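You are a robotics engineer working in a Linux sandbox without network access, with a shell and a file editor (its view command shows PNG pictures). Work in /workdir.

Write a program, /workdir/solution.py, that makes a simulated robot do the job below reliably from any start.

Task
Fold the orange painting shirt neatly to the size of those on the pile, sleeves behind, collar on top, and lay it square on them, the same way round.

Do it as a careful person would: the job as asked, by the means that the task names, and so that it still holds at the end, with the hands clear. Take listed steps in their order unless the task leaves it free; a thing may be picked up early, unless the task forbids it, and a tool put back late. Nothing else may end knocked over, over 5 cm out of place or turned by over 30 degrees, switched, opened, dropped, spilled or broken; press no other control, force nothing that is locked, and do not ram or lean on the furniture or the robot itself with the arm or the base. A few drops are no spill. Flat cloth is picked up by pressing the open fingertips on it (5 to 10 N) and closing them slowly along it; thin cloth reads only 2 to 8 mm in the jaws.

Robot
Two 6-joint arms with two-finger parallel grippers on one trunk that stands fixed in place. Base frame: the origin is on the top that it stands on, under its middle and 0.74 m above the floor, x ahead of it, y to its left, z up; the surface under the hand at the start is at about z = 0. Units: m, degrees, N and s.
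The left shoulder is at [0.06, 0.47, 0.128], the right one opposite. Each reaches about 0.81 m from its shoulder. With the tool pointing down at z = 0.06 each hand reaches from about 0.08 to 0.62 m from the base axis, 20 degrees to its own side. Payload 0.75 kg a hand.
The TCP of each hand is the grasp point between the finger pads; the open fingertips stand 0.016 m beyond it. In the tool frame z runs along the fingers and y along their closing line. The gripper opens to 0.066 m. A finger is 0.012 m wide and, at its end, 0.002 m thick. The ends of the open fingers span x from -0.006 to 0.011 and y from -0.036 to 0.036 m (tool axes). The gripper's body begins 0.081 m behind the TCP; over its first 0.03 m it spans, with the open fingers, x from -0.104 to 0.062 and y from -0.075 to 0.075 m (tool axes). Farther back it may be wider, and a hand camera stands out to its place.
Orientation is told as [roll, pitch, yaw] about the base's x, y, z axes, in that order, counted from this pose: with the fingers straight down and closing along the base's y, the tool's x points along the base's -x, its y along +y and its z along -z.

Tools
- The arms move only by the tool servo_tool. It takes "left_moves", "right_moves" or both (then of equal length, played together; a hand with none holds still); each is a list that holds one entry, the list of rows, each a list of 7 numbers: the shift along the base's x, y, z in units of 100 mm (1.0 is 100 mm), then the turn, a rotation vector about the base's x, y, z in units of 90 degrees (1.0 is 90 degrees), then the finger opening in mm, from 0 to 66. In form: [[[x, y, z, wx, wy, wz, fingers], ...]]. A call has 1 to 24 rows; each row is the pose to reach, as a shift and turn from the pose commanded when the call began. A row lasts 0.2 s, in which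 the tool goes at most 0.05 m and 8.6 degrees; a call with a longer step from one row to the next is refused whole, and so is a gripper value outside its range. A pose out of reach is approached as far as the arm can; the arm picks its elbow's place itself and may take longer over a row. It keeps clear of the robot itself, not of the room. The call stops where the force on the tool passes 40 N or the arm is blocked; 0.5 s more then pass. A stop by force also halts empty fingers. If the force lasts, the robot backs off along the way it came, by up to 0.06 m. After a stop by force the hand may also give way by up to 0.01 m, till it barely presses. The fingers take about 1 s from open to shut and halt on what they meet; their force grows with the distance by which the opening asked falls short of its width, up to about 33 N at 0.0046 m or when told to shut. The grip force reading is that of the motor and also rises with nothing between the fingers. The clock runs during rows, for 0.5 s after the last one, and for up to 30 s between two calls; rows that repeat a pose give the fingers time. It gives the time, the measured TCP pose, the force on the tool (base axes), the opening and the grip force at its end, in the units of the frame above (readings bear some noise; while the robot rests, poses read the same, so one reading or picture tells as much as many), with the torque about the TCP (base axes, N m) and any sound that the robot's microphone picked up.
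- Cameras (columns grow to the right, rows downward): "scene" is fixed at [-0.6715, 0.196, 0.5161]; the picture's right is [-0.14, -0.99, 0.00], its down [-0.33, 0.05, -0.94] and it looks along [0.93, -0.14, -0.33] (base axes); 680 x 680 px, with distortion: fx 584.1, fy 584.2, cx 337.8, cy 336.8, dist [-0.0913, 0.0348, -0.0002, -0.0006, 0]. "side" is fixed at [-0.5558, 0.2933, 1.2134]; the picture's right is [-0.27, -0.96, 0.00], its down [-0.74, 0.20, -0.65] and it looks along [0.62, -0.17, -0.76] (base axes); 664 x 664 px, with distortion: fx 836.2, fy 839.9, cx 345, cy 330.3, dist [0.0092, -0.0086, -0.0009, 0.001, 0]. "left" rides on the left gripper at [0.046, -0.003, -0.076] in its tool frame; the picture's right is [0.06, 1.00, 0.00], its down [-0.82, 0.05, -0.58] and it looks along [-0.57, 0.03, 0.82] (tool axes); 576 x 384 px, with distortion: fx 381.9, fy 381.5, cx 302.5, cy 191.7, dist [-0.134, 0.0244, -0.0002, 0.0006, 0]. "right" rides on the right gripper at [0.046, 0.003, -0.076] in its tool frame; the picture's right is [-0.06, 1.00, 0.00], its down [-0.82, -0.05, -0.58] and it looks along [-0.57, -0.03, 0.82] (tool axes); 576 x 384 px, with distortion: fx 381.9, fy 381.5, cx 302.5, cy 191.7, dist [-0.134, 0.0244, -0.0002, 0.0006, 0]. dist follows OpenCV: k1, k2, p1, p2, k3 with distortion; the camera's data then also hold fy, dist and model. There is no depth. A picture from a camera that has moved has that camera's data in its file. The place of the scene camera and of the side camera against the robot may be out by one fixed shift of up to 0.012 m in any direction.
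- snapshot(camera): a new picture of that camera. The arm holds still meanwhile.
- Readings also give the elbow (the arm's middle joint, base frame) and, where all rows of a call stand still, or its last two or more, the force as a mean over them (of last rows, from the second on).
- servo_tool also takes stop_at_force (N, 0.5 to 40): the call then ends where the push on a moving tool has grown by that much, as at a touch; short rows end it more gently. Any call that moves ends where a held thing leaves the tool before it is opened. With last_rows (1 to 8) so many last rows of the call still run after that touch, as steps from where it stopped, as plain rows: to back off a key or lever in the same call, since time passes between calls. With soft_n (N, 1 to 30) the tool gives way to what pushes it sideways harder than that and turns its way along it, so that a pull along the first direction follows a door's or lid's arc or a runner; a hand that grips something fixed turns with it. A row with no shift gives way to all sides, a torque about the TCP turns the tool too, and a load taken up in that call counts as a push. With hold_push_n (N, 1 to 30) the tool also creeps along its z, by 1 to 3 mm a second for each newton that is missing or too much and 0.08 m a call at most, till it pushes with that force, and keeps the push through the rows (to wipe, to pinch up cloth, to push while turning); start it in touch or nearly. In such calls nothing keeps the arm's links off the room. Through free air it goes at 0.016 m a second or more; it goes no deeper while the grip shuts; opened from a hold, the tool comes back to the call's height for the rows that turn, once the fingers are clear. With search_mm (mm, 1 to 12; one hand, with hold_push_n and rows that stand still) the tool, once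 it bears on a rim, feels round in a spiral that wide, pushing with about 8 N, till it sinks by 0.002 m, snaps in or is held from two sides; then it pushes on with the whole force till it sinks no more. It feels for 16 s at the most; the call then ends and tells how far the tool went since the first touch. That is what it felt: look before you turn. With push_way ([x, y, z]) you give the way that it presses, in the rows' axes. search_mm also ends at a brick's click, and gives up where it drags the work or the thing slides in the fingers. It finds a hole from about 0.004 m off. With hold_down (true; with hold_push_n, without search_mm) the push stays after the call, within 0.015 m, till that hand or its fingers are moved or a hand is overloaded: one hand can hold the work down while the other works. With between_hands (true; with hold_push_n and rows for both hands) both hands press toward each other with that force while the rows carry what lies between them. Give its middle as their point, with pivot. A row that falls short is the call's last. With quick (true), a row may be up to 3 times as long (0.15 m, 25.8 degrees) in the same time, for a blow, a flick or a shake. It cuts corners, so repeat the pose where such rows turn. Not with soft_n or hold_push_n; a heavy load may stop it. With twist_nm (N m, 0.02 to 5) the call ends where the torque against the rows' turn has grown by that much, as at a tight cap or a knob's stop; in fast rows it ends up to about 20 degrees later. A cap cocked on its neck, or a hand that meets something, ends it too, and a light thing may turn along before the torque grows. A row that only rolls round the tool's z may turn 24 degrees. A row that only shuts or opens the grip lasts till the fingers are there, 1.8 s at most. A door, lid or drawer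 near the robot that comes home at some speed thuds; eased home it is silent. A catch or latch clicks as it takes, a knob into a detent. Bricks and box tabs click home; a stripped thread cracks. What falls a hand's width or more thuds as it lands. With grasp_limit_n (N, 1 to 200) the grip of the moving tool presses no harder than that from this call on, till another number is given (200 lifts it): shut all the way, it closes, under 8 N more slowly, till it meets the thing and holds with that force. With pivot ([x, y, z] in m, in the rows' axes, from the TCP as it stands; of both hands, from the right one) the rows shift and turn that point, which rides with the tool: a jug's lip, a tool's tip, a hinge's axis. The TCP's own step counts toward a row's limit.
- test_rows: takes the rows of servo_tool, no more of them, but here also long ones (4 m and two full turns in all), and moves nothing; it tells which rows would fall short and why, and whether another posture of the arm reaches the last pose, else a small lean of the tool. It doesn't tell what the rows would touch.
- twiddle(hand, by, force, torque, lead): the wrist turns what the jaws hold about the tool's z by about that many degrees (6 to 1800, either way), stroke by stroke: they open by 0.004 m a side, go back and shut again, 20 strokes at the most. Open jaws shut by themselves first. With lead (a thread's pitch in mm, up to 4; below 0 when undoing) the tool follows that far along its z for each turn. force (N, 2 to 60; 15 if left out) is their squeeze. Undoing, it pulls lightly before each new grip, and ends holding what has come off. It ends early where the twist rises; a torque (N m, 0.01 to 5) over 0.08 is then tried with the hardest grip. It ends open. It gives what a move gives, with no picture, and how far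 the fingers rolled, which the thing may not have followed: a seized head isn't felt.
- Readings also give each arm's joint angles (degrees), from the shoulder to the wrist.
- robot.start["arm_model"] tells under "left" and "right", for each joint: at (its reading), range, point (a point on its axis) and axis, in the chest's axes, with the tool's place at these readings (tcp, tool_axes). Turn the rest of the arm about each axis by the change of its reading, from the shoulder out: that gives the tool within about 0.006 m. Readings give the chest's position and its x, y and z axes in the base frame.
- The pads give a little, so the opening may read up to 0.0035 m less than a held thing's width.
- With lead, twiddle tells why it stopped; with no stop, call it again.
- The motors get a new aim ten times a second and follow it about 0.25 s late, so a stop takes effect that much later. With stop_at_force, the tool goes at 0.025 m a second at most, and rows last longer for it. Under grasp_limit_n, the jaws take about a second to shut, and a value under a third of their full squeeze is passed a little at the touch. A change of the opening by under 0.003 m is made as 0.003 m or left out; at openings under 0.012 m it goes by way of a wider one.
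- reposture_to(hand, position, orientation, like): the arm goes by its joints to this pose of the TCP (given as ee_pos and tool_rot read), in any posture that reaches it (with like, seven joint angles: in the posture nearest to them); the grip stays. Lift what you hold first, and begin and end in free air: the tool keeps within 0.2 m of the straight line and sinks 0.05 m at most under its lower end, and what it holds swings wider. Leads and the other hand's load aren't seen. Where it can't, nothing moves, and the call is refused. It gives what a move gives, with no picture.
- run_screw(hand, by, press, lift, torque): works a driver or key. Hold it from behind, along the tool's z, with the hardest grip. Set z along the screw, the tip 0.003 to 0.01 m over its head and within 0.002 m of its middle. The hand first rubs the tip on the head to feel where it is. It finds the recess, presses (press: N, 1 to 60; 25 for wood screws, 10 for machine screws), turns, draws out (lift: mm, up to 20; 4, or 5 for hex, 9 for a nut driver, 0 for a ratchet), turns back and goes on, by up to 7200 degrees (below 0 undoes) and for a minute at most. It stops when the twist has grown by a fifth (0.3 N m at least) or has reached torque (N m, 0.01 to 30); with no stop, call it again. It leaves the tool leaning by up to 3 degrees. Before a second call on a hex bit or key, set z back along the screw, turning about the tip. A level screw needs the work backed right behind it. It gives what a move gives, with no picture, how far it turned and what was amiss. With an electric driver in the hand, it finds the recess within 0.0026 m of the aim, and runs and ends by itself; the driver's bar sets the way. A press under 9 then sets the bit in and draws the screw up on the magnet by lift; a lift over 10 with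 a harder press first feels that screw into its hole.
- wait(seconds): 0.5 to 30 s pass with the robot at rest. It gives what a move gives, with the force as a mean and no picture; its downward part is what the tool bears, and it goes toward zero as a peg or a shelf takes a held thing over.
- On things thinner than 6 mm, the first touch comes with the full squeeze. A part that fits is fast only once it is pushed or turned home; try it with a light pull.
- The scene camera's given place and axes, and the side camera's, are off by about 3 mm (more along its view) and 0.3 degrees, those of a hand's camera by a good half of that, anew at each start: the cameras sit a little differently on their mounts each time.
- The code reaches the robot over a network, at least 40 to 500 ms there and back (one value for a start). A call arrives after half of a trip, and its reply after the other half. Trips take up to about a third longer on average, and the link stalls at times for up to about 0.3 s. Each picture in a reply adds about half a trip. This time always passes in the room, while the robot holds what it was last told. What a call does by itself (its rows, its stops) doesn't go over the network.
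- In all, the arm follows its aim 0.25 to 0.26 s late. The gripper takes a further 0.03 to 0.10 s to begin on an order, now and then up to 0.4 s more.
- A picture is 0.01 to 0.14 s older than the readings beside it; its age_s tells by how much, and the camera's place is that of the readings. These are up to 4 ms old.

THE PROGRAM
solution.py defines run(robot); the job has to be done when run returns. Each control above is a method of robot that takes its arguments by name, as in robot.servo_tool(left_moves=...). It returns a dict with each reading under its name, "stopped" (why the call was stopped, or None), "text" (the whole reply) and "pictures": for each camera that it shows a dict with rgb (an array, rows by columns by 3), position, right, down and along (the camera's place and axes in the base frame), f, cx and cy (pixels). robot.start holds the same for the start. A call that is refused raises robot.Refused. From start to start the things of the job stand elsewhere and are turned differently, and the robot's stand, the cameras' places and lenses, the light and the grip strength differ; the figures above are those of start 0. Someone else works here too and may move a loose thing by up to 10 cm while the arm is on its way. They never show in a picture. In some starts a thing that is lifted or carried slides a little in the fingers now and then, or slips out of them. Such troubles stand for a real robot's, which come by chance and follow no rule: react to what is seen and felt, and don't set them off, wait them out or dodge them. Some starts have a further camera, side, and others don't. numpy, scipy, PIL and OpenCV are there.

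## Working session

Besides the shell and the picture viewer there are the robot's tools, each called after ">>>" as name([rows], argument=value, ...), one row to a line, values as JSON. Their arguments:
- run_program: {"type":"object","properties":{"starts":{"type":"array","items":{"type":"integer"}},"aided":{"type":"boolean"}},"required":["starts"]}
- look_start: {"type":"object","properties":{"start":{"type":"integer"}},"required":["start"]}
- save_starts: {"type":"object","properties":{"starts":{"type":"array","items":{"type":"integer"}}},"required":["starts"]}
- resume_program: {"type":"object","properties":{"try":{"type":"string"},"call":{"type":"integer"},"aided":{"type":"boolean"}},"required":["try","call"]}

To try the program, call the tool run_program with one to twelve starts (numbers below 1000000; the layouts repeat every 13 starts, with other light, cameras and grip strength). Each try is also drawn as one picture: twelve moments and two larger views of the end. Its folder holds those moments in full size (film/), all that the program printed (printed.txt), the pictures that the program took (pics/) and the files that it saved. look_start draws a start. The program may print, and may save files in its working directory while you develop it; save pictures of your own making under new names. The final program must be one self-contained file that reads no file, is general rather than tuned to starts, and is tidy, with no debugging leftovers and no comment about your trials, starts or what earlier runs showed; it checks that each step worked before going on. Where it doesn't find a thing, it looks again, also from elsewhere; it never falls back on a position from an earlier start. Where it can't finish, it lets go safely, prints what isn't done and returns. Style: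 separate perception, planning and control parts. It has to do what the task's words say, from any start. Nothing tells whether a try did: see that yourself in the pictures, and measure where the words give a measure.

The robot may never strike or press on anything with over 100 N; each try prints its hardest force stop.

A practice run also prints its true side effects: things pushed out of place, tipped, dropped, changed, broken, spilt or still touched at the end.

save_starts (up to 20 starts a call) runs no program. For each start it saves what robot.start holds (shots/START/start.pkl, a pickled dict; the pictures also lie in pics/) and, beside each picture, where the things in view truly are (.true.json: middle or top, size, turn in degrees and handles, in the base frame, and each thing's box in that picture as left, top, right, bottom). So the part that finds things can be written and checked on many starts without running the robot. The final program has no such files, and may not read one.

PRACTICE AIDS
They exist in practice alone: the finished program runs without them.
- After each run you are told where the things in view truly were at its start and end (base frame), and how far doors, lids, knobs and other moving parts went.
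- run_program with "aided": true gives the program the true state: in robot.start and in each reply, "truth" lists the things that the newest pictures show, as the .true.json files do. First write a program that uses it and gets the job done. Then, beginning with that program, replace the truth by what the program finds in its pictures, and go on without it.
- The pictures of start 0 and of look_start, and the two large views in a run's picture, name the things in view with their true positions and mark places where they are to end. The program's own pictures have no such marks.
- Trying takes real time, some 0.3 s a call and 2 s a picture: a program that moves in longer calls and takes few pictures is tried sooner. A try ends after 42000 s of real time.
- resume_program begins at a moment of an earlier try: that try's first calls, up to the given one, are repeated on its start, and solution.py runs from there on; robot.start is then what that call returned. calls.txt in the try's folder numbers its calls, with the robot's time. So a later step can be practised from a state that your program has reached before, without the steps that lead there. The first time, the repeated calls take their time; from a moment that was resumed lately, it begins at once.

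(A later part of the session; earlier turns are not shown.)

```bash
cd /workdir && cat src/12_bench.py src/14_shirt.py
```

```text
# ======================================================================================
# Perception: the pile and the table
# ======================================================================================

USUAL_PILE_HEIGHT = 0.036
FLOWER_TO_COLLAR = 0.173
ROUND_CORNER = 0.013
TABLE_HALF_WIDTH = 0.55


def find_chest(view, height, near=None):
    """The frame of a folded shirt's top (from its flower toward its collar), or None."""
    flower = find_flower(view, height, near)
    if flower is None:
        return None
    angles = np.radians(np.arange(0, 360, 2.5))
    rings = at_height(flower + np.arange(0.028, 0.042, 0.001)[:, None, None] * heading(angles), height)
    if view.sample(rings, clear_of_fingers(view)).min() < 255:
        return None
    petal = np.angle(-(view.sample(rings)[..., 1] * np.exp(8j * angles)).sum()) / 8
    frames = [Frame(flower, wrap(petal + i * np.pi / 4)) for i in range(8)]
    shoulders = lattice([0.075, -0.065], [0.14, 0.065], 0.005)
    shares = [is_orange(view.sample(at_height(frame.to_table(shoulders), height))).mean() for frame in frames]
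    return frames[np.argmax(shares)] if max(shares) > 0.85 else None


def measure_top(view, chest, height):
    """How far a folded shirt reaches behind its flower and how wide it is; None unless it is seen whole."""
    local = lattice([-0.12, -0.15], [0.22, 0.15], CELL)
    points = at_height(chest.to_table(local), height)
    cloth = blobs(is_orange(view.sample(points)), 1)[0]
    clear = view.sample(points, clear_of_fingers(view)) == 255
    if not ndimage.binary_erosion(clear, iterations=2)[cloth].all():
        return None
    band = cloth[np.abs(local[:, 0, 0] - 0.1) < 0.03]
    width = 2 * CELL * min(np.median(half.sum(1)) for half in np.array_split(band, 2, axis=1))
    return ROUND_CORNER - np.percentile(local[cloth][:, 0], 0.3), width


class Pile:
    """The folded shirts. Their frame lies at the top one's flower and heads toward its collar."""

    def __init__(self, frame, height, tail, width):
        self.frame, self.height, self.tail, self.width = frame, height, tail, width
        self.length = tail + FLOWER_TO_COLLAR

    def corners(self, margin=0.0):
        half = self.width / 2 + margin
        return self.frame.to_table(box([-self.tail - margin, -half], [FLOWER_TO_COLLAR + margin, half]))

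    def distance(self, xy):
        middle = [(FLOWER_TO_COLLAR - self.tail) / 2, 0]
        excess = np.abs(self.frame.to_local(xy) - middle) - [self.length / 2, self.width / 2]
        return norm(np.maximum(excess, 0)) + np.minimum(excess.max(-1), 0)

    def shadow(self, view, height):
        """The cells of the plane at that height which the pile covers or hides from the camera."""
        corners, camera = self.corners(0.014), view.position
        cast = camera[:2] + (corners - camera[:2]) * (camera[2] - height) / (camera[2] - self.height)
        return polygon_mask(hull(np.vstack([corners, cast])))


def find_pile(views, height, near=None):
    """The pile, placed by the view that looks most steeply down on it, or None."""
    found = []
    for view in views:
        chest = find_chest(view, height, near)
        size = chest and measure_top(view, chest, height)
        if size and 0.02 < size[0] < 0.1 and 0.14 < size[1] < 0.25:
            found.append((unit(view.position - at_height(chest.origin, height))[2], chest, size))
    if not found:
        return None
    _, chest, _ = max(found, key=lambda entry: entry[0])
    return Pile(chest, height, *np.percentile([size for _, _, size in found], 25, axis=0))


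def find_table_ends(views):
    """The x of the table's back and front ends, each with whether a wall may stand there."""
    steps, counts, falls = (np.zeros(MAP_SHAPE[0]) for _ in range(3))
    points, rows = at_height(MAP_XY, 0), MAP_XY[:, 0, 0]
    for view in views:
        rgb = view.sample(points)
        usable = (view.sample(points, clear_of_fingers(view)) == 255) & ~is_orange(rgb)
        usable &= (unit(view.position - points)[..., 2] > 0.5) & (np.abs(MAP_XY[..., 1]) < 0.4)
        usable = morph(usable, cv2.MORPH_ERODE, 10)
        shade = cv2.blur(np.log(rgb.mean(-1) + 8), (9, 1))
        steps += (usable & (np.ptp([np.roll(shade, i, 0) for i in range(-3, 4)], axis=0) > 0.1)).sum(1)
        falls += (usable & (np.abs(np.roll(shade, 8, 0) - np.roll(shade, -8, 0)) > 0.5)).sum(1)
        counts += usable.sum(1)
    steps, falls = steps / (counts + 10), falls / (counts + 10)
    ends = []
    for outward in (np.nonzero(rows < -0.02)[0][::-1], np.nonzero(rows > 0.3)[0]):
        edge = outward[steps[outward] > 0.6]
        if len(edge):
            edge = edge[np.abs(edge - edge[0]) <= 8]
            ends.append((rows[edge].mean(), falls[edge].mean() < 0.5))
        else:
            ends.append((rows[[outward[0], *outward[counts[outward] > 30]][-1]], True))
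    return ends


class Bench:
    """The table with the pile. The folder is the hand on the free half, the stacker the one beside the pile."""

    def __init__(self, pile, ends):
        self.pile = pile
        (self.back, wall_behind), (self.front, wall_ahead) = ends
        self.walls = self.back - (0 if wall_behind else 0.2), self.front + (0 if wall_ahead else 0.25)
        self.folder = "left" if pile.corners().mean(0)[1] < 0 else "right"
        self.stacker = OTHER[self.folder]
        self.side = SIDE[self.folder]

    def on_table(self, xy):
        """How far points lie inside the table's rim."""
        x, y = np.moveaxis(xy, -1, 0)
        return np.minimum(np.minimum(x - self.back, self.front - x), TABLE_HALF_WIDTH - np.abs(y))

    def clearance(self, xy):
        """How far points are from what stands on the table or beside it."""
        return np.min([norm(xy) - MAST_FOOT, self.pile.distance(xy) - 0.012,
                       xy[..., 0] - self.walls[0], self.walls[1] - xy[..., 0],
                       *[norm(xy - SHOULDER[hand][:2]) - ARM_FOOT for hand in HANDS]], 0)


# ======================================================================================
# Perception: the shirt
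# ======================================================================================

# The flat pattern: along from the middle of the hem toward the collar, and across.
HEM_CORNER, ARMPIT, CUFF_LOW, CUFF_TOP, SHOULDER_SEAM, COLLAR_TIP, NAPE = np.array(
    [[0, 0.155], [0.256, 0.157], [0.244, 0.197], [0.33, 0.251], [0.395, 0.136], [0.44, 0.052], [0.427, 0]])
HALF_PATTERN = np.array([HEM_CORNER, ARMPIT, CUFF_LOW, CUFF_TOP, SHOULDER_SEAM, [0.428, 0.064], COLLAR_TIP,
                         [0.429, 0.035]])
PATTERN = np.vstack([HALF_PATTERN, NAPE, HALF_PATTERN[::-1] * [1, -1]])
PATTERN_RIM = around(PATTERN, 0.02)
PATTERN_DEPTH = depth_inside(polygon_mask(PATTERN)) - CELL / 2
# The rounded edge of a fold lies this far inside the line about which the cloth is mirrored.
FOLD_LOSS = 0.006
# Freshly folded, the shirt is about this high, and its domed chest this much shorter than a flat one.
PACKET_HEIGHT, DOMING = 0.036, 0.003


class Sight:
    """The shirt's silhouette on a level plane, each cell from the camera that sees it best."""

    def __init__(self, bench, height):
        self.bench, self.height = bench, height
        self.views = []
        self.rgb = np.zeros(MAP_SHAPE + (3,), np.uint8)
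        self.quality = np.zeros(MAP_SHAPE)
        self.ground = (bench.on_table(MAP_XY) > 0.004) & (bench.clearance(MAP_XY) > 0.004)
        self.cloth = self.depth = self.outline = self.petals = self.unknown = self.leeway = self.rim = None

    def add(self, view):
        points = at_height(MAP_XY, self.height)
        rgb = view.sample(points)
        robot = morph(~(is_orange(rgb) | is_blue(rgb)) & (rgb.max(-1) < 88), cv2.MORPH_OPEN, 3)
        clear = (view.sample(points, clear_of_fingers(view)) == 255) & ~morph(robot, cv2.MORPH_DILATE, 3)
        quality = (clear & ~self.bench.pile.shadow(view, self.height)) * unit(view.position - points)[..., 2]
        better = (quality > np.maximum(self.quality, 0.5)) & self.ground
        self.rgb[better], self.quality[better] = rgb[better], quality[better]
        self.views.append(view)
        self.trace_cloth()

    def trace_cloth(self):
        blue = is_blue(self.rgb)
        parts = blobs(morph(morph(is_orange(self.rgb) | blue, cv2.MORPH_CLOSE, 2), cv2.MORPH_OPEN, 1), 150)
        parts = [part for part in parts if blue[part].mean() < 0.5]
        if parts:
            self.cloth = ndimage.binary_fill_holes(parts[0])
            self.depth, self.outline = depth_inside(self.cloth), outline(self.cloth)
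            self.petals = morph(blue, cv2.MORPH_OPEN, 2) & polygon_mask(hull(self.outline))
            self.unknown = ((self.quality == 0) | (depth_inside(self.petals) > -0.042)) & ~self.cloth
            may_hide = self.depth > np.where(self.bench.on_table(MAP_XY) > 0.004, -0.025, -0.1)
            self.leeway = depth_inside(self.cloth | (self.unknown & may_hide))
            rim = self.outline[::3]
            known = read_map(depth_inside(self.unknown), rim) < -0.006
            self.rim = rim[known] if known.sum() > 10 else rim

    def gaps(self):
        """The cells that have still to be looked at."""
        wanted = (self.quality < 0.8) & self.ground & (self.bench.clearance(MAP_XY) > 0.02)
        if self.cloth is not None:
            wanted &= (self.depth > -0.012) & ((self.depth < 0.02) | (self.quality == 0))
        return morph(wanted, cv2.MORPH_OPEN, 2)

    def share(self):
        """The silhouette's area against that of the flat shirt."""
        return 0.0 if self.cloth is None else self.cloth.sum() / (PATTERN_DEPTH > -CELL / 2).sum()

    def shows_print(self):
        return self.petals.sum() > 120

    def corners(self):
        """The points of the outline that stick out: their indices, and how sharp they are (0.5 if square)."""
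        window = disc(14).astype(np.float32)
        filled = cv2.filter2D(self.cloth.astype(np.float32), -1, window / window.sum())
        sharpness = ndimage.gaussian_filter1d(1 - 2 * read_map(filled, self.outline), 1.5, mode="wrap")
        peaks = (sharpness == ndimage.maximum_filter1d(sharpness, 21, mode="wrap")) & (sharpness > 0.08)
        peaks[np.argmax(sharpness)] = True
        return np.nonzero(peaks)[0], sharpness[peaks]

    def ranked_corners(self, merit):
        """The corners, those first that are sharp, clear of the pile and of high merit (a function of their places)."""
        indices, sharpness = self.corners()
        corners = self.outline[indices]
        return corners[np.argsort(2 * (self.bench.pile.distance(corners) < 0.035) - merit(corners) - 0.06 * sharpness)]

    def stitches(self):
        """For each point of the outline, how clearly (0 to 1) the dark line of a hem runs along it."""
        rim = ndimage.gaussian_filter1d(self.outline, 2, axis=0, mode="wrap")
        inward = across(unit(ndimage.gaussian_filter1d(self.outline, 3, axis=0, order=1, mode="wrap")))
        points = rim[:, None] + np.linspace(0.006, 0.022, 17)[:, None] * inward[:, None]
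        shade = ndimage.gaussian_filter1d(read_map(np.log(self.rgb[..., 0] + 5.0), points), 3, axis=0, mode="wrap")
        groove = np.minimum(shade[:, :-8], shade[:, 8:]) - shade[:, 4:-4]
        return np.clip((groove.max(1) - 0.02) / 0.05, 0, 1)

    def grip_at(self, corner):
        """Where to pinch a corner: a frame just inside it that heads out of the cloth."""
        middle = MAP_XY[self.cloth & (norm(MAP_XY - corner) < 0.03)].mean(0)
        return Frame(middle, bearing(corner - middle))

    def corner_near(self, expected, outward):
        """The point of the silhouette that stands for a corner expected there."""
        return self.outline[np.argmax((self.outline - expected) @ outward - 0.5 * norm(self.outline - expected))]


class Lie:
    """How the shirt lies: the pattern's frame, its stretch and shear, and the lines (frames that head out of
    the cloth) about which parts of it are folded over."""

    def __init__(self, frame, folds=(), strain=(0, 0, 0)):
        self.frame, self.folds, self.strain = frame, list(folds), np.asarray(strain, float)
        self.warp = np.array([[1 + strain[0], 0], [strain[2], 1 + strain[1]]])

    def place(self, pattern_points):
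        """Where points of the pattern would lie without the folds."""
        return self.frame.to_table(np.asarray(pattern_points) @ self.warp)

    def in_pattern(self, xy):
        return self.frame.to_local(xy) @ np.linalg.inv(self.warp)

    def flat_depth(self, xy):
        return read_map(PATTERN_DEPTH, self.in_pattern(xy))

    def depth(self, xy):
        """How far points lie inside the silhouette that the shirt has if it lies so."""
        depth = np.max([self.flat_depth(xy)] + [self.flat_depth(fold.mirror(xy)) for fold in self.folds], 0)
        for fold in self.folds:
            depth = np.minimum(depth, -fold.beyond(xy) - FOLD_LOSS)
        return depth

    def lack(self, sight, pattern_points=PATTERN_RIM):
        """How far points of the pattern fall outside the cloth that is seen."""
        xy = self.place(pattern_points)
        for fold in self.folds:
            beyond = fold.beyond(xy)
            xy = xy - (beyond + np.maximum(np.abs(beyond), FOLD_LOSS))[..., None] * fold.ahead
        return np.maximum(-read_map(sight.leeway, xy), 0)

    def misfit(self, sight, stride=1):
        """The mean distance between the two silhouettes."""
        return sum(np.minimum(np.abs(misses), 0.03).mean(-1)
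                   for misses in (self.depth(sight.rim[::2 * stride]), self.lack(sight, PATTERN_RIM[::stride])))

    def refined(self, sight):
        """The lie near this one that fits the silhouette best."""
        def varied(change):
            folds = [Frame(fold.to_table([shift, 0]), fold.angle + 4 * swing)
                     for fold, (shift, swing) in zip(self.folds, change[6:].reshape(-1, 2))]
            return Lie(Frame(self.frame.origin + change[:2], self.frame.angle + 4 * change[2]), folds, 4 * change[3:6])

        def residuals(change):
            lie = varied(change)
            misses = np.r_[lie.depth(sight.rim), lie.lack(sight)]
            return np.r_[misses / np.hypot(1, misses / 0.005) ** 0.7, [0.8, 0.8, 0.3] * lie.strain, 0.2 * change]

        start = np.r_[0, 0, 0, self.strain / 4, np.zeros(2 * len(self.folds))]
        return varied(least_squares(residuals, start, x_scale=0.01, max_nfev=30).x)


class Flank:
    """A guess at one side of the shirt: two corners of the outline as its hem corner and the top of its cuff.

    sign tells on which side of the pattern it lies; the doubt is small if the cloth between and beside the corners
    is shaped and stitched as a side seam and a sleeve are.
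    """

    def __init__(self, sight, stitches, hem, cuff, sign, hem_sharpness):
        def stray(anchor, pattern_anchor, *stations):
            line = np.concatenate([np.linspace(a, b, 8) for a, b in zip(stations, stations[1:])])
            points = Frame(anchor, angle + swings[:, None]).to_table((line - pattern_anchor) * [1, sign])
            return np.minimum(np.abs(read_map(sight.depth, points)), 0.03).mean(1)

        def stitched(index, first, last):
            return stitches.take(index + sign * np.arange(first, last), mode="wrap").mean()

        self.hem, self.cuff, self.sign = sight.outline[hem], sight.outline[cuff], sign
        chord, swings = (CUFF_TOP - HEM_CORNER) * [1, sign], np.radians(np.arange(-30, 31, 3))
        angle = bearing(self.cuff - self.hem) - bearing(chord)
        seam = stray(self.hem, HEM_CORNER, HEM_CORNER, ARMPIT - [0.04, 0]) + 0.01 * np.abs(swings)
        sleeve = (stray(self.cuff, CUFF_TOP, CUFF_TOP, CUFF_LOW, ARMPIT, ARMPIT - [0.04, 0])
                  + stray(self.cuff, CUFF_TOP, CUFF_TOP, SHOULDER_SEAM) + 0.02 * np.abs(swings))
        self.body = Frame(self.hem, angle + swings[np.argmin(seam)])
        self.sleeve = Frame(self.cuff, angle + swings[np.argmin(sleeve)])
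        self.doubt = (seam.min() + sleeve.min() + 0.15 * abs(norm(self.cuff - self.hem) - 0.335)
                      + 0.01 * (1 - stitched(cuff, 3, 33)) + 0.006 * stitched(cuff, -50, -5)
                      + 0.009 * stitched(hem, -90, -5) + 0.02 * max(0.4 - hem_sharpness, 0))


def find_flanks(sight):
    """All guesses at a side of the shirt, the likeliest first."""
    stitches, corners = sight.stitches(), list(zip(*sight.corners()))
    return sorted((Flank(sight, stitches, hem, cuff, sign, sharpness)
                   for (hem, sharpness), (cuff, _), sign in itertools.product(corners, corners, (1, -1))
                   if 0.24 < norm(sight.outline[hem] - sight.outline[cuff]) < 0.39), key=lambda flank: flank.doubt)


def fit_flat(sight):
    """The flat lie that explains the silhouette best."""
    angles = np.radians(np.arange(0, 360, 5))
    origins = Frame(MAP_XY[sight.cloth].mean(0), angles).to_table([-0.22, 0])
    misfits = Lie(Frame(origins[:, None], angles[:, None])).misfit(sight)
    return min((Lie(Frame(origins[i], angles[i])).refined(sight) for i in np.argsort(misfits)[:4]),
               key=lambda lie: lie.misfit(sight))


def is_flat(sight, lie, ease=0.0):
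    """Whether the shirt lies as the pattern does, but for its outermost corners; ease (m) widens the limits."""
    core = PATTERN_RIM[np.abs(PATTERN_RIM[:, 1]) < 0.11]
    return (lie.misfit(sight) < 0.0065 + ease and lie.lack(sight, core).max() < 0.013 + ease
            and lie.lack(sight).max() < 0.035 + 5 * ease and np.abs(lie.strain).max() < 0.07)


class Oblong:
    """The box round a silhouette with two straight sides. Its frame lies at its rear end and heads along its middle
    to the tips of the collar; the bulge tells how far anything sticks out at its sides or rear."""

    def __init__(self, sight, angle):
        self.sight, self.frame = sight, Frame(MAP_XY[sight.cloth].mean(0), angle)
        for _ in range(3):
            along = self.frame.beyond(sight.outline)
            stations = np.linspace(along.min() + 0.02, along.max() - 0.055, 61)
            apart = sight.bench.pile.distance(self.places(stations[:, None], np.linspace(-0.1, 0.1, 7))).min(1)
            stations = stations[apart >= min(0.025, np.percentile(apart, 75))]
            right, left = self.limits(stations, 1)
            self.width = np.median(left - right)
            plain = np.argsort(np.abs(left - right - self.width))[:3 * len(stations) // 4]
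            slope, offset = np.polyfit(stations[plain], (left + right)[plain] / 2, 1)
            self.frame = Frame(self.frame.to_table([0, offset]), self.frame.angle + np.arctan(slope))
        lanes = np.linspace(0.02, 0.08, 31) * [[1], [-1]]
        rear = np.percentile(self.limits(lanes[:, -10:])[0], 30)
        self.frame = Frame(self.frame.to_table([rear, 0]), self.frame.angle)
        front = self.limits(lanes)[1]
        self.tips = np.column_stack([front.max(1), lanes[[0, 1], front.argmax(1)]])
        self.length, self.collar_lane = self.tips.mean(0)
        local = self.frame.to_local(sight.outline)
        self.bulge = max(np.abs(local[:, 1]).max() - self.width / 2, -local[:, 0].min())

    def limits(self, offsets, axis=0):
        """Where the cloth begins and ends on lines that run along an axis of the frame, at these offsets from it."""
        steps = np.arange(-0.3, 0.5, 0.001)
        local = np.stack(np.broadcast_arrays(steps, np.asarray(offsets)[..., None]), -1)
        inside = read_map(self.sight.depth, self.frame.to_table(np.roll(local, axis, -1))) > 0
        return steps[inside.argmax(-1)], steps[::-1][inside[..., ::-1].argmax(-1)]

    def lanes(self, station, inset):
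        """Two offsets from the middle that lie so far inside the cloth's sides at a station."""
        return np.array(self.limits(station, 1)) + [inset, -inset]

    def places(self, stations, lanes):
        return self.frame.to_table(np.stack(np.broadcast_arrays(stations, lanes), -1))

    def corners(self):
        return box([0, -self.width / 2], [self.length, self.width / 2])


class Packet(Oblong):
    """The folded shirt, made from a strip that had its collar in a certain lane.

    The skew tells how far its upper half lies to the left of the lower one, the stray how far its collar ends from
    where the chest says it should. Where the pile hides the collar's tips, the chest stands in for them.
    """

    def __init__(self, sight, chest, strip_lane):
        super().__init__(sight, chest.angle)
        self.chest = chest
        neckline = np.vstack([COLLAR_TIP * [[1, 1], [1, -1]], NAPE])
        neckline = chest.to_table(neckline - [COLLAR_TIP[0] - FLOWER_TO_COLLAR + DOMING, 0])
        self.collar_free = sight.bench.pile.distance(neckline).min() > 0.022
        expected = self.frame.to_local(neckline[:2])
        if not self.collar_free:
            self.tips, (self.length, self.collar_lane) = expected, expected.mean(0)
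        self.stray = max(np.abs(self.tips - expected)[:, 0].max(), -read_map(sight.leeway, neckline[2]))
        self.skew = 2 * (self.collar_lane + strip_lane)

    def excess(self, pile):
        """By how much it is too long."""
        return self.length - pile.length - 0.004

    def is_sound(self, pile, ease):
        """Whether it is neat, apart from how its halves lie on each other."""
        return (abs(self.width - pile.width - 0.008 - abs(self.skew) / 4) < 0.021 + ease and self.bulge < 0.012 + ease
                and abs(self.collar_lane - self.skew / 2) < 0.018 + ease and self.stray < 0.017 + ease)

    def is_square(self, pile, ease):
        return abs(self.excess(pile)) < 0.014 + ease and abs(self.skew) < 0.016 + 2 * ease

    def frame_with(self, chest):
        """Where the packet lies if its chest is seen there."""
        return Frame(chest.to_table(self.chest.to_local(self.frame.origin)),
                     self.frame.angle + chest.angle - self.chest.angle)


def overhang(view, pile):
    """How far cloth reaches beyond the pile's edges."""
    cloth = morph(is_orange(view.sample(at_height(MAP_XY, pile.height + PACKET_HEIGHT / 2))), cv2.MORPH_OPEN, 1)
    return pile.distance(outline(blobs(cloth, 1)[0])).max()
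```

```bash
cd /workdir && cat src/20_reach.py src/25_moves.py
```

```text
# ======================================================================================
# Planning: postures and paths of the arms
# ======================================================================================

PARKED = np.radians([25, -42, 100, 0, 105, 0])
YAWS = np.radians(np.arange(-180, 180, 10))
LEANS = np.radians(np.arange(-110, 111, 5))
TIP = np.array([0.002, 0.0, FINGERTIP])
NEAREST_REACH, EASY_SPAN = 0.168, 0.58


class Room:
    """What the arms must keep clear of: the mast, their own bases, the table and the walls."""

    def __init__(self, wall_behind=-0.2, wall_ahead=0.56):
        self.wall_ahead, self.wall_behind = wall_ahead, wall_behind

    def gap(self, hand, q):
        balls = arm_balls(hand, q)
        x, y, z = np.moveaxis(balls, -1, 0)
        mast = np.hypot(x + 0.3 * np.clip(z - 0.08, 0, 0.5) - 0.07 * (z > 0.58), y)
        mast = mast - np.interp(z - BALL_RADII, [0.04, 0.1, 0.52, 0.6], [MAST_FOOT, 0.048, 0.04, 0.07])
        base = np.hypot(x - SHOULDER[hand][0], y - SHOULDER[hand][1])
        fingers = np.arange(len(BALL_RADII)) < 2
        base = np.where(fingers, np.hypot(base, np.maximum(z - 0.043, 0)) - NEAREST_REACH + BALL_RADII[0],
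                        np.where(z < 0.2, base - ARM_FOOT - 0.009, 1))
        table = np.where(fingers, 1, z - 0.015)
        walls = np.minimum(self.wall_ahead - x, x - self.wall_behind) - 0.01
        return (np.minimum(np.minimum(mast, base), np.minimum(table, walls)) - BALL_RADII).min(-1)


def camera_postures(view, places, along, room):
    """Postures that put the hand's camera at such places, looking along such ways; with its places and axes."""
    right = unit(np.cross(along, [1.0, 0, 0]))
    spins = turn(2, np.radians(np.arange(0, 360, 20)))
    cameras = (np.stack([right, np.cross(along, right), along], -1)[:, None] @ spins).reshape(-1, 3, 3)
    places = np.repeat(places, len(spins), 0)
    axes = cameras @ view.mount[1].T
    q, possible = joints_for(view.hand, places - axes @ view.mount[0], axes)
    possible &= (np.abs(q[:, 3]) < np.radians(60)) & (q[:, 4] > np.radians(25))
    possible[possible] = room.gap(view.hand, q[possible]) > 0.025
    return q[possible], places[possible], cameras[possible]


def calibration_postures(view, flower, room, seed):
    """Postures on the hand's own side that look at the print from all round, in the order of the wrist's roll."""
    side = SIDE[view.hand]
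    places = lattice([0.1, -0.1, 0.22], [0.45, 0.45, 0.57], 0.05).reshape(-1, 3) * [1, side, 1]
    q, places, _ = camera_postures(view, places, unit(flower - places), room)
    own_side = (side * arm_balls(view.hand, q)[..., 1] - BALL_RADII).min(-1) > 0.03
    easy = (q[:, 0] > np.radians(-40)) & (q[:, 0] < np.radians(100)) & (q[:, 2] < np.radians(145))
    steepness = np.where(own_side & easy, unit(places - flower)[:, 2], 0)
    q = q[steepness > min(0.55, 0.8 * steepness.max())]
    scaled = q * [2, 2, 1.5, 1.5, 1.5, 0.7]
    chosen = [np.random.default_rng(seed).integers(len(q))]
    while len(chosen) < 8:
        chosen.append(np.argmax(norm(scaled[:, None] - scaled[chosen]).min(1)))
    return sorted(q[chosen], key=lambda posture: posture[5])


class Lookouts:
    """The postures from which a hand's camera looks down on the table while the other arm is parked."""

    def __init__(self, view, room):
        self.view, self.clear = copy.copy(view), clear_of_fingers(view)
        spots = lattice([0.04, -0.07], [0.46, 0.42], 0.07).reshape(-1, 2) * [1, SIDE[view.hand]]
        places = np.vstack([at_height(spots, height) for height in (0.44, 0.56)])
        ways = unit(at_height(np.vstack([[0, 0], 0.35 * heading(np.arange(6) * np.pi / 3)]), -1))
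        q, places, axes = camera_postures(
            view, np.repeat(places, len(ways), 0), np.tile(ways, (len(places), 1)), room)
        pair = {view.hand: q, OTHER[view.hand]: PARKED}
        free = gap_between_arms(pair["left"], pair["right"]) > 0.08
        self.q, self.view.position, self.view.axes = q[free], places[free, None], axes[free]

    def best(self, points, now, used):
        """The posture that sees most of the points most steeply and is unlike those used, with its worth."""
        columns, rows = np.moveaxis(self.view.project(points).astype(int), -1, 0)
        seen = self.clear[rows.clip(0, self.clear.shape[0] - 1), columns.clip(0, self.clear.shape[1] - 1)] > 0
        steepness = unit(self.view.position - points)[..., 2]
        worth = (seen * np.where(steepness > 0.81, steepness, 0.3 * steepness)).mean(1)
        worth -= 0.01 * np.abs(self.q - now).max(1)
        for posture in used:
            worth -= np.abs(self.q - posture).max(1) < 0.3
        return worth.max(), self.q[np.argmax(worth)]


def joint_ramp(start, end):
    """Rows, by hand, that go straight in the joints at the pace of free moves."""
    count = 1
    for hand in HANDS:
        tcp, axes = tool_pose(hand, np.linspace(start[hand], end[hand], 13))
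        count = max(count, 12 * norm(np.diff(tcp, axis=0)).max() / 0.085,
                    12 * norm(turn_between(axes[:-1], axes[1:])).max() / np.radians(21))
    return {hand: np.linspace(start[hand], end[hand], int(np.ceil(count)) + 1)[1:] for hand in HANDS}


def free_route(start, goal, room, fixed=()):
    """Rows from one pair of postures to another that keep clear of everything; fixed hands stay put."""
    def margins(postures):
        gaps = [gap_between_arms(postures["left"], postures["right"]) - 0.04]
        for hand, q in postures.items():
            gaps += [room.gap(hand, q) - 0.015, arm_balls(hand, q)[..., 2] - BALL_RADII - 0.09]
        return np.array([np.min(gap) for gap in gaps])

    def drawn_back(hand, share, amount, swinging):
        q = start[hand] + share * (goal[hand] - start[hand])
        swing = swinging * (np.minimum(q[0], PARKED[0]) - q[0])
        return q if hand in fixed else q + amount * np.r_[swing, (PARKED - q)[1:5], 0]

    def detours():
        yield []
        for shares in ([(0.5, 0.5)], [(1, 0)], [(0, 1)], [(0.15, 0.15), (0.85, 0.85)], [(0, 0), (1, 1)]):
            for amounts in sorted(itertools.product((0, 0.3, 0.6, 1), repeat=2), key=sum):
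                for swinging in (0.5, 0):
                    yield [{hand: drawn_back(hand, share[i], amounts[i], swinging) for i, hand in enumerate(HANDS)}
                           for share in shares]

    start, goal = ({hand: postures[hand] for hand in HANDS} for postures in (start, goal))
    allowed = np.minimum(np.minimum(margins(start), margins(goal)) - 0.004, 0)
    best, least = None, 0.012
    for detour in detours():
        legs = list(zip([start] + detour, detour + [goal]))
        way = {hand: np.concatenate([np.linspace(a[hand], b[hand], 40) for a, b in legs]) for hand in HANDS}
        lack = (allowed - margins(way)).max()
        if lack < least:
            best, least = legs, lack
        if lack <= 0:
            break
    if best is None:
        raise Trouble("no free way for the arms")
    ramps = [joint_ramp(*leg) for leg in best]
    return {hand: np.concatenate([ramp[hand] for ramp in ramps]) for hand in HANDS}


class Stroke:
    """A path of one hand's fingertips, from rows of x, y, z, the tool's yaw and how firmly that is to be kept.

    The slants (plane vectors, radians) tell which way the tool tilts from straight down. After the row of a pinch
    it also swings outward as far as the reach asks.
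    """

    def __init__(self, hand, rows, pinch=-np.inf, slants=(0, 0)):
        self.points, self.yaw, self.firmness = rows[:, :3], rows[:, 3], rows[:, 4]
        reach, tool = self.points - SHOULDER[hand], TOOL_LENGTH + FINGERTIP
        outward = unit(reach[:, :2])
        kink = np.arccos(np.clip((norm(reach) ** 2 + tool ** 2 - EASY_SPAN ** 2) / (2 * tool * norm(reach)), -1, 0.9))
        swing = np.clip(np.arccos(-unit(reach)[:, 2]) - kink - (outward * slants).sum(-1), 0, 1.3)
        swing *= np.clip((np.arange(len(rows)) - pinch) / 4, 0, 1)
        self.tilts = Rotation.from_rotvec(at_height(-across(slants + swing[:, None] * outward), 0)).as_matrix()

    def axes(self, index, twist, lean):
        return self.tilts[index] @ tool_axes(self.yaw[index] + twist, lean)


def tcp_at(tips, axes):
    """Where the TCP is when the lower edge of the fingertips is at these points."""
    return tips - axes @ TIP + 0.007 * np.abs(axes[..., 2:, 0]) * UP


def posture_costs(hand, stroke, room, other):
    """For each point of a stroke and each way to hold the tool: how awkward that is (inf if impossible).

    other is the other arm's track of joint angles, or its stroke if that is yet to be planned, or None.
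    """
    axes = stroke.axes(np.arange(len(stroke.points))[:, None, None], YAWS[:, None], LEANS)
    q, possible = joints_for(hand, tcp_at(stroke.points[:, None, None], axes), axes)
    cost = (8 * stroke.firmness[:, None] * wrap(YAWS, np.pi) ** 2)[..., None] + 0.5 * LEANS ** 2
    possible &= cost < 12
    gap = room.gap(hand, q[possible])
    index = np.nonzero(possible)[0]
    crowding = 0
    if isinstance(other, Stroke):
        way = (other.points - stroke.points)[index, None]
        beyond = ((arm_balls(hand, q[possible]) - stroke.points[index, None] - way / 2) * unit(way)).sum(-1)
        crowding = 40 * np.clip((beyond + BALL_RADII).max(-1) + 0.01, 0, 1)
    elif other is not None:
        pair = {hand: q[possible], OTHER[hand]: other[index]}
        gap = np.minimum(gap, gap_between_arms(pair["left"], pair["right"]) - 0.015)
    slack = np.minimum(q[possible] - JOINT_MIN, JOINT_MAX - q[possible]).min(-1)
    extra = np.full(cost.shape, np.inf)
    tight = crowding + 60 * np.clip(0.02 - gap, 0, 1) + 6 * np.clip(0.12 - slack, 0, 1) + 0.02 * q[possible, 5] ** 2
    extra[possible] = np.where(gap > 0, tight, np.inf)
    return cost + extra, q


def plan_stroke(hand, stroke, room, other=None, start_q=None):
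    """Joint angles along a stroke, with the tool turned and leaned as little as the reach allows, and the cost."""
    costs, q = posture_costs(hand, stroke, room, other)
    total = costs[0]
    if start_q is not None:
        apart = np.where(np.isfinite(total), np.abs(q[0] - start_q).max(-1), np.inf)
        total = np.where(apart <= apart.min(), total, np.inf)
    moves = list(itertools.product(range(-1, 2), range(-3, 4)))
    origins = []
    for cost, before, after in zip(costs[1:], q[..., 3::2], q[1:, ..., 3::2]):
        padded = np.pad(np.dstack([total, before]), ((0, 0), (3, 3), (0, 0)), constant_values=np.inf)
        options = np.array([np.roll(padded, move, (0, 1))[:, 3:-3] for move in moves])
        rolls = np.abs(options[..., 1:] - after).max(-1)
        options = np.where(rolls < 0.8, options[..., 0] + (np.square(moves) @ [0.12, 0.08])[:, None, None], np.inf)
        origins.append(options.argmin(0))
        total = options.min(0) + cost
    if not np.isfinite(total.min()):
        raise Trouble(f"the {hand} hand cannot follow the path")
    states = [np.array(np.unravel_index(total.argmin(), total.shape))]
    for origin in origins[::-1]:
        states.append(states[-1] - moves[origin[states[-1][0] % len(YAWS), states[-1][1]]])
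    states = np.array(states[::-1])
    coarse = q[np.arange(len(states)), states[:, 0] % len(YAWS), states[:, 1]]
    eased = ndimage.gaussian_filter1d(states.astype(float), 1.0, axis=0, mode="nearest")
    offsets = [YAWS[0], LEANS[0]] + eased * [YAWS[1] - YAWS[0], LEANS[1] - LEANS[0]]
    axes = stroke.axes(np.arange(len(states)), *offsets.T)
    fine, possible = joints_for(hand, tcp_at(stroke.points, axes), axes)
    possible &= np.abs(fine - coarse).max(-1) < 0.5
    return np.where(possible[:, None], fine, coarse), total.min() / len(states)


def plan_strokes(strokes, room, now=None):
    """Joint angles for strokes of equal length that are played together, and the cost.

    now holds the postures of hands that go on from where they are, or that stay there.
    """
    now = now or {}
    count = len(next(iter(strokes.values())).points)
    tracks = {hand: np.tile(q, (count, 1)) for hand, q in now.items() if hand not in strokes}
    farthest_first = sorted(strokes, key=lambda hand: -norm(strokes[hand].points - SHOULDER[hand]).max())
    total = 0
    for hand in farthest_first:
        other = tracks.get(OTHER[hand], strokes.get(OTHER[hand]))
        tracks[hand], cost = plan_stroke(hand, strokes[hand], room, other, now.get(hand))
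        total += cost
    return {hand: tracks[hand] for hand in strokes}, total


def waypoint(points, yaw, firmness):
    """The rows of all hands' strokes at one moment."""
    return np.column_stack([points, *np.broadcast_arrays(yaw, firmness, points[:, 0])[:2]])


def trace(waypoints):
    """Rows (moment by hand by column) that lead through the waypoints, all hands in step."""
    rows = [np.array(waypoints[:1])]
    for a, b in zip(waypoints, waypoints[1:]):
        count = max(norm((b - a)[:, :3]).max() / 0.041, np.abs(b - a)[:, 3].max() / np.radians(14), 1)
        rows.append(np.linspace(a, b, int(np.ceil(count)) + 1)[1:])
    return np.concatenate(rows)


# ======================================================================================
# Planning: spreading the shirt out
# ======================================================================================

HOVER, LOW = 0.075, 0.012
LONGEST_HANG, LAY_SWEEP = 0.51, 0.07
BITE = 0.028
SIDE_GRIPS = np.array([CUFF_TOP - [0.002, BITE / 2], HEM_CORNER + [0.016, -BITE / 2]])


class Move:
    """Joint tracks that come down on the first waypoint, pinch there, let go at the last and draw back.

    The fingers begin at the opening and let go by the parting; the wipe then brushes the pinched bit flat. Two hands
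    that work close together toe in (radians), which keeps their wrists apart. The outcome outlines where the cloth
    is to lie afterwards.
    """

    def __init__(self, room, hands, waypoints, outcome, opening=BITE + 0.004, parting=0.022, wipe=(0, 0), toe_in=0.0):
        def displaced(rows, shift, rise):
            return np.hstack([rows[:, :3] + at_height(shift, rise), rows[:, 3:]])

        first, last = waypoints[0], waypoints[-1]
        approach = trace([displaced(first, (0, 0), HOVER), displaced(first, (0, 0), 0.004)])
        carry = trace([first, displaced(first, (0, 0), LOW), *waypoints[1:]])[1:]
        wiping = [displaced(last, wipe, 0.003)] if np.any(wipe) else []
        rows = np.concatenate([approach, carry, trace([last, *wiping, displaced(last, wipe, HOVER)])[1:]])
        self.pinch, self.release, self.count = len(approach) - 1, len(approach) + len(carry) - 1, len(rows)
        self.opening, self.parting, self.outcome, self.ends = 1000 * opening, 1000 * parting, outcome, last[:, :2]
        slants = toe_in * unit((rows[:, ::-1] - rows)[..., :2])
        strokes = {hand: Stroke(hand, rows[:, i], self.pinch, slants[:, i]) for i, hand in enumerate(hands)}
        self.tracks, self.cost = plan_strokes(strokes, room, {hand: PARKED for hand in HANDS if hand not in hands})
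        self.cost += sum(16 * (1 + tool_pose(hand, track[self.pinch])[1][2, 2]) for hand, track in self.tracks.items())


def first_possible(plan, options, most):
    """The plan for the first of the options that the arms can follow, or None."""
    for option in itertools.islice(options, most):
        try:
            return plan(*option)
        except Trouble:
            continue
    return None


def cheapest(plan, options):
    """The plan for that one of the options which suits the arms best."""
    moves = [move for move in (first_possible(plan, [option], 1) for option in options) if move]
    if not moves:
        raise Trouble("the arms cannot follow the path")
    return min(moves, key=lambda move: move.cost)


def awkwardness(hand, tips):
    """Roughly how far (m) places of the fingertips lie outside the hand's easy reach."""
    offset, height = tips[..., :2] - SHOULDER[hand][:2], tips[..., 2]
    radius = norm(offset)
    past_middle = np.clip(0.1 - SIDE[hand] * tips[..., 1], 0, 0.1) / 0.1
    return (np.maximum(np.hypot(radius, height - 0.08) - 0.66, 0) + np.maximum(0.21 + 0.2 * height - radius, 0)
            + past_middle * np.maximum(0.1 - 0.1 * height - 0.1 * SIDE[hand] * tips[..., 1] - tips[..., 0], 0))


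def best_spots(bench, angles, body, marks, visits):
    """Frames on the table, the best first, in which a body of cloth lies free, its marks can be pinched and the
    hands reach the places that they visit; all these are given in the frame."""
    origins = lattice([0.0, -0.14], [0.54, 0.5], 0.02).reshape(-1, 2) * [1, bench.side]
    origins, angles = np.repeat(origins, len(angles), 0), np.tile(angles, len(origins))
    frames = Frame(origins[:, None], angles[:, None])
    inside = [point for point in lattice(body.min(0) + 0.03, body.max(0), 0.06).reshape(-1, 2)
              if cv2.pointPolygonTest(np.float32(body), point, False) > 0]
    body, marks = frames.to_table(np.vstack([around(body, 0.05), inside])), frames.to_table(marks)
    intrusion = np.maximum(0.012 - bench.clearance(body), 0)
    cost = 4 * np.maximum(0.01 - bench.on_table(body), 0).mean(1) + 0.3 * np.maximum(0.1 - norm(body).min(1), 0)
    cost[(bench.on_table(body) < 0).mean(1) > 0.15] = np.inf
    cost += 4 * np.maximum(0.045 - bench.pile.distance(body).min(1), 0)
    cost += 3 * intrusion.max(1) + 20 * intrusion[:, -len(inside):].max(1)
    cost += (2 * np.maximum(0.025 - bench.on_table(marks), 0) + np.maximum(0.045 - bench.clearance(marks), 0)).sum(1)
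    for hand, places in visits.items():
        tips = at_height(frames.to_table(places[:, :2]), places[:, 2])
        cost += awkwardness(hand, tips).sum(1) + 0.1 * ((norm(tips - SHOULDER[hand]) - 0.45) ** 2).mean(1)
        cost += 8 * np.maximum(tips[..., 0].max(1) + 0.045 - bench.walls[1], 0)
        cost += 20 * np.maximum(NEAREST_REACH + 0.012 - norm(tips[..., :2] - SHOULDER[hand][:2]).min(1), 0)
    while np.isfinite(cost.min()):
        best = np.argmin(cost)
        yield Frame(origins[best], angles[best])
        cost[norm(origins - origins[best]) + 0.2 * np.abs(angles - angles[best]) < 0.05] = np.inf


def laying_path(ends, depths, way, sweep, floor=0.0):
    """Places (moment by hand) that lay hanging cloth down along a way, so that the hands end at these points.

    depths tells how much cloth hangs under each hand; its lower end is first swept along so that it trails.
    """
    depths = np.asarray(depths, float)
    stages = [(-0.03, sweep), (0.02, 0.8 * sweep), (0.4 * depths.min(), 0), (depths.min() - LOW, 0),
              (depths.max() - LOW, 0)]
    places = [at_height(ends - way * (np.maximum(depths - laid, 0) + lag + 0.008)[:, None],
                        floor + np.maximum(depths - laid, LOW)) for laid, lag in dict.fromkeys(stages)]
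    places[0][:, :2] = places[1][:, :2] - 0.02 * way
    return np.array(places + [at_height(ends, floor + LOW)])


def lift_and_lay(starts, yaw, twist, laying, firmness, stages=((0.05, 0.3), (0.35, 0.7), (0.7, 0.95))):
    """Waypoints that lift cloth from the starts, turn it by the twist on the way and follow the laying path.

    The stages tell which shares of the way and of the rise are done together.
    """
    tops = laying[0]
    middle, arms = starts.mean(0), (starts - starts.mean(0))[:, :2]
    waypoints = [waypoint(starts, yaw, 3)]
    for travel, rise in stages:
        tilt = rise * (tops[:, 2] - tops[:, 2].mean())
        spread = np.sqrt(np.maximum(norm(arms) ** 2 - tilt ** 2, 0))[:, None] * heading(bearing(arms) + travel * twist)
        centre = middle + np.array([travel, travel, rise]) * (tops.mean(0) - middle)
        waypoints.append(waypoint(centre + at_height(spread, tilt), yaw + travel * twist, firmness))
    return waypoints + [waypoint(places, yaw + twist, firmness) for places in laying]


def plan_one_handed_lay(bench, room, hand, grip, inward, floor=0.0):
    """One hand lifts the shirt at a grip and lays it down at full length, with that end toward the pile (inward) or
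    away from it. The stacker cannot reach so far, and only brings it over."""
    length = LONGEST_HANG if hand == bench.folder else LONGEST_HANG / 2
    body = box([0.02 - length, -0.08], [0, 0.08])
    laying = laying_path(np.zeros((1, 2)), [length], np.array([1.0, 0]), 0.05, floor=0.008)
    visits = {OTHER[hand]: np.array([[0 if inward else 0.08 - length, 0, 0]]), hand: laying[[0, 2, -1], 0]}
    angles = bench.side * np.radians(np.arange(70, 111, 10) - 180 * inward)
    spot = next(best_spots(bench, angles, body, np.array([[0, 0], [0.03 - length, 0]]), visits), None)
    if spot is None:
        raise Trouble("there is no room for the shirt")
    waypoints = lift_and_lay(at_height(grip.origin[None], floor + 0.004), grip.angle, 0,
                             at_height(spot.to_table(laying[..., :2]), laying[..., 2]), 0)
    waypoints[0][:, 4] = 0.5
    return Move(room, [hand], waypoints, spot.to_table(body), opening=0.036, parting=0.04)


def plan_drawing_out(bench, room, sight, corners, inward):
    """Lay the shirt out by the first of these corners that a hand reaches."""
    return first_possible(lambda hand, corner: plan_one_handed_lay(bench, room, hand, sight.grip_at(corner), inward),
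                          itertools.product((bench.folder, bench.stacker), corners[:4]), 8)


def plan_clearing(bench, room):
    """Take the shirt off the pile."""
    grip = Frame(bench.pile.frame.to_table([0.02, 0]), bench.pile.frame.angle)
    return plan_one_handed_lay(bench, room, bench.stacker, grip, False, bench.pile.height + 0.01)


def plan_two_handed_lay(bench, room, starts, ends, body, way, angles, marks, gather=0.0):
    """Folder and stacker lift the cloth at the starts and lay it down where there is room.

    Their ends, the body of the cloth, the way of laying it and the marks that are to be pinched next are given in the
    cloth's frame. As it sinks, the folder draws nearer to the stacker by the gather.
    """
    hands = [bench.folder, bench.stacker]
    laying = laying_path(ends, ends @ way - (body @ way).min(), way, LAY_SWEEP)
    laying[:, 0, 0] += gather * np.clip((laying[:, 0, 2] - LOW) / 0.2, 0, 1)
    visits = {hand: np.vstack([laying[[0, 2, -1], i], at_height(marks[i], 0)]) for i, hand in enumerate(hands)}
    yaw = bearing(starts[0] - starts[1])

    def plan(spot):
        places = at_height(spot.to_table(laying[..., :2]), laying[..., 2])
        before, after = wrap(np.array([yaw, bearing(places[-1, 0] - places[-1, 1])]) - bench.side * np.pi / 2)
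        waypoints = lift_and_lay(at_height(starts, 0), yaw, after - before, places, 0.12)
        return Move(room, hands, waypoints, spot.to_table(body), parting=0.026, wipe=0.02 * spot.turned(way))

    return first_possible(plan, zip(best_spots(bench, angles, body, np.vstack(marks), visits)), 6)


def within_reach(bench, grips):
    """Whether the folder can take the first of two points while the stacker takes the second."""
    strain = max(awkwardness(hand, at_height(grip, 0)) for hand, grip in zip((bench.folder, bench.stacker), grips))
    return strain < 0.1 and bench.side * unit(grips[0] - grips[1])[1] > -0.35 and bench.on_table(grips).min() > 0.012


def plan_stretching(bench, room, sight, head):
    """Both hands lift a drawn-out shirt by its head and its tail, so that it falls open, and lay it down: away
    from the robot where the table is deep enough for that, else toward it."""
    tails = sight.ranked_corners(lambda corners: norm(corners - head))
    heads = sight.ranked_corners(lambda corners: norm(corners - tails[0]) - 0.5 * norm(corners - head))
    options = [np.array([sight.grip_at(end).origin for end in (heads[0], tail)]) for tail in tails[:2]]
    options = [grips[np.argsort(-bench.side * grips[:, 1])] for grips in options if norm(grips[0] - grips[1]) > 0.33]
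    sense, gather = (-1, 0.0) if bench.front > 0.52 else (1, 0.52 - bench.front)
    way = np.array([0, sense * bench.side])

    def plan(grips):
        span = min(norm(grips[0] - grips[1]) + 0.02, 0.48)
        ends = np.array([[min(span, 0.48 - gather), 0], [0, 0]])
        body = np.vstack([ends + [[0.02, 0], [-0.02, 0]], [0.14, 0] - 0.32 * way, [span - 0.14, 0] - 0.24 * way])
        return plan_two_handed_lay(bench, room, grips, ends, body, way,
                                   bench.side * np.radians(90 + sense * np.arange(-7.5, 31, 7.5)),
                                   [body[[2]], ends[[1]] - 0.02 * way], span - ends[0, 0])

    return next(filter(None, (plan(grips) for grips in options if within_reach(bench, grips))), None)


def side_grips(sight, lie, sign):
    """Where to pinch the sleeve and the hem corner of one side of a spread shirt: on the table, and in the pattern.

    A sleeve that hangs over the table's rim is taken farther in.
    """
    def place(pattern_point):
        return lie.place(np.asarray(pattern_point) * [1, sign])

    grips, held = [], SIDE_GRIPS.copy()
    for i, (corner, outward, inward) in enumerate(((CUFF_TOP, [0, 1], [0.2, -1]), (HEM_CORNER, [-1, 1], [0, -1]))):
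        expected = place(corner)
        if sight.bench.on_table(expected) < 0.006:
            line = held[i] + np.linspace(0, 0.1, 21)[:, None] * inward
            held[i] = line[np.argmax(np.minimum(sight.bench.on_table(place(line)), 0.02))]
            grips.append(place(held[i]))
            continue
        found = sight.corner_near(expected, unit(place(corner + outward) - expected))
        grip = found + place(held[i]) - expected
        grips.append(grip if read_map(sight.depth, grip) > 0.005 else sight.grip_at(found).origin)
    return np.array(grips), held


def plan_spreading(bench, room, grips, held=SIDE_GRIPS):
    """Both hands lift the shirt by the sleeve and the hem corner of one side and lay it flat toward the robot,
    with its collar away from the pile."""
    if not within_reach(bench, grips):
        return None
    slack = max(norm(held[0] - held[1]) - norm(grips[0] - grips[1]) - 0.04, 0)
    ends = (held + [[0.018, -BITE / 2], [0.018 + slack, -BITE / 2]]) * [1, bench.side]
    marks = [CUFF_TOP * [[1, 0.95], [1, -0.95]], HEM_CORNER * [[1, 0.9], [1, 0.4], [1, -0.4], [1, -0.9]]]
    return plan_two_handed_lay(bench, room, grips, ends, PATTERN, np.array([0, bench.side]),
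                               bench.side * np.radians(np.arange(70, 131, 5)), marks)


class Unfolding:
    """Chooses the moves that work a crumpled shirt open.

    Whatever the shirt hangs by, a corner of it comes lowest. Hung by that corner in turn and then stretched between
    both ends, it falls open so far that a sleeve and the hem corner of the same side show. By these it is laid flat.
    """

    def __init__(self, bench, room):
        self.bench, self.room = bench, room
        self.chance = np.random.default_rng(0)
        self.stage, self.released, self.relays = "opened", np.zeros((0, 2)), 0

    def offers(self, sight, lie):
        """Moves (or None where one is out of reach) with the stages that they lead to, the most promising first."""
        bench, room = self.bench, self.room
        if lie.misfit(sight) < 0.022 and sight.share() > 0.8:
            near = np.sign(lie.frame.ahead[1])
            self.relays += not sight.shows_print()
            for sign in (-near, near) if sight.shows_print() or self.relays % 3 == 0 else (near, -near):
                yield "opened", plan_spreading(bench, room, *side_grips(sight, lie, sign))
        flanks = [flank for flank in find_flanks(sight)[:3] if flank.doubt < (0.04 if self.stage == "opened" else 0.028)]
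        for flank in flanks:
            grips = np.array([sight.grip_at(corner).origin for corner in (flank.cuff, flank.hem)])
            if flank.doubt < flanks[0].doubt + 0.006:
                yield "opened", plan_spreading(bench, room, grips)
        if flanks:
            yield "hung by a corner", plan_drawing_out(bench, room, sight, [flanks[0].hem], True)
        if self.stage == "hung by a corner":
            yield "opened", plan_stretching(bench, room, sight, self.released[0])
        if self.stage != "opened":
            tails = sight.ranked_corners(lambda corners: norm(corners - self.released[0]))
            inward = bench.side * (self.released[0] - tails[0])[1] > 0
            yield "hung by a corner", plan_drawing_out(bench, room, sight, tails, inward)
        ajar = sight.share() > 0.45
        yield ("hung by a corner" if ajar else "hung",
               plan_drawing_out(bench, room, sight, sight.ranked_corners(self.freshness), ajar))

    def freshness(self, corners):
        """How far corners stick out; those just let go of count less, lest the same pleats be pinched again."""
        stale = (norm(corners[:, None] - self.released) < 0.07).any(1)
        return norm(corners - corners.mean(0)) - stale + self.chance.uniform(0, 0.05 * len(self.released), len(corners))

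    def choose(self, sight, lie):
        return next(((stage, move) for stage, move in self.offers(sight, lie) if move), (self.stage, None))

    def note(self, stage, move):
        self.stage, self.released = stage, move.ends
```

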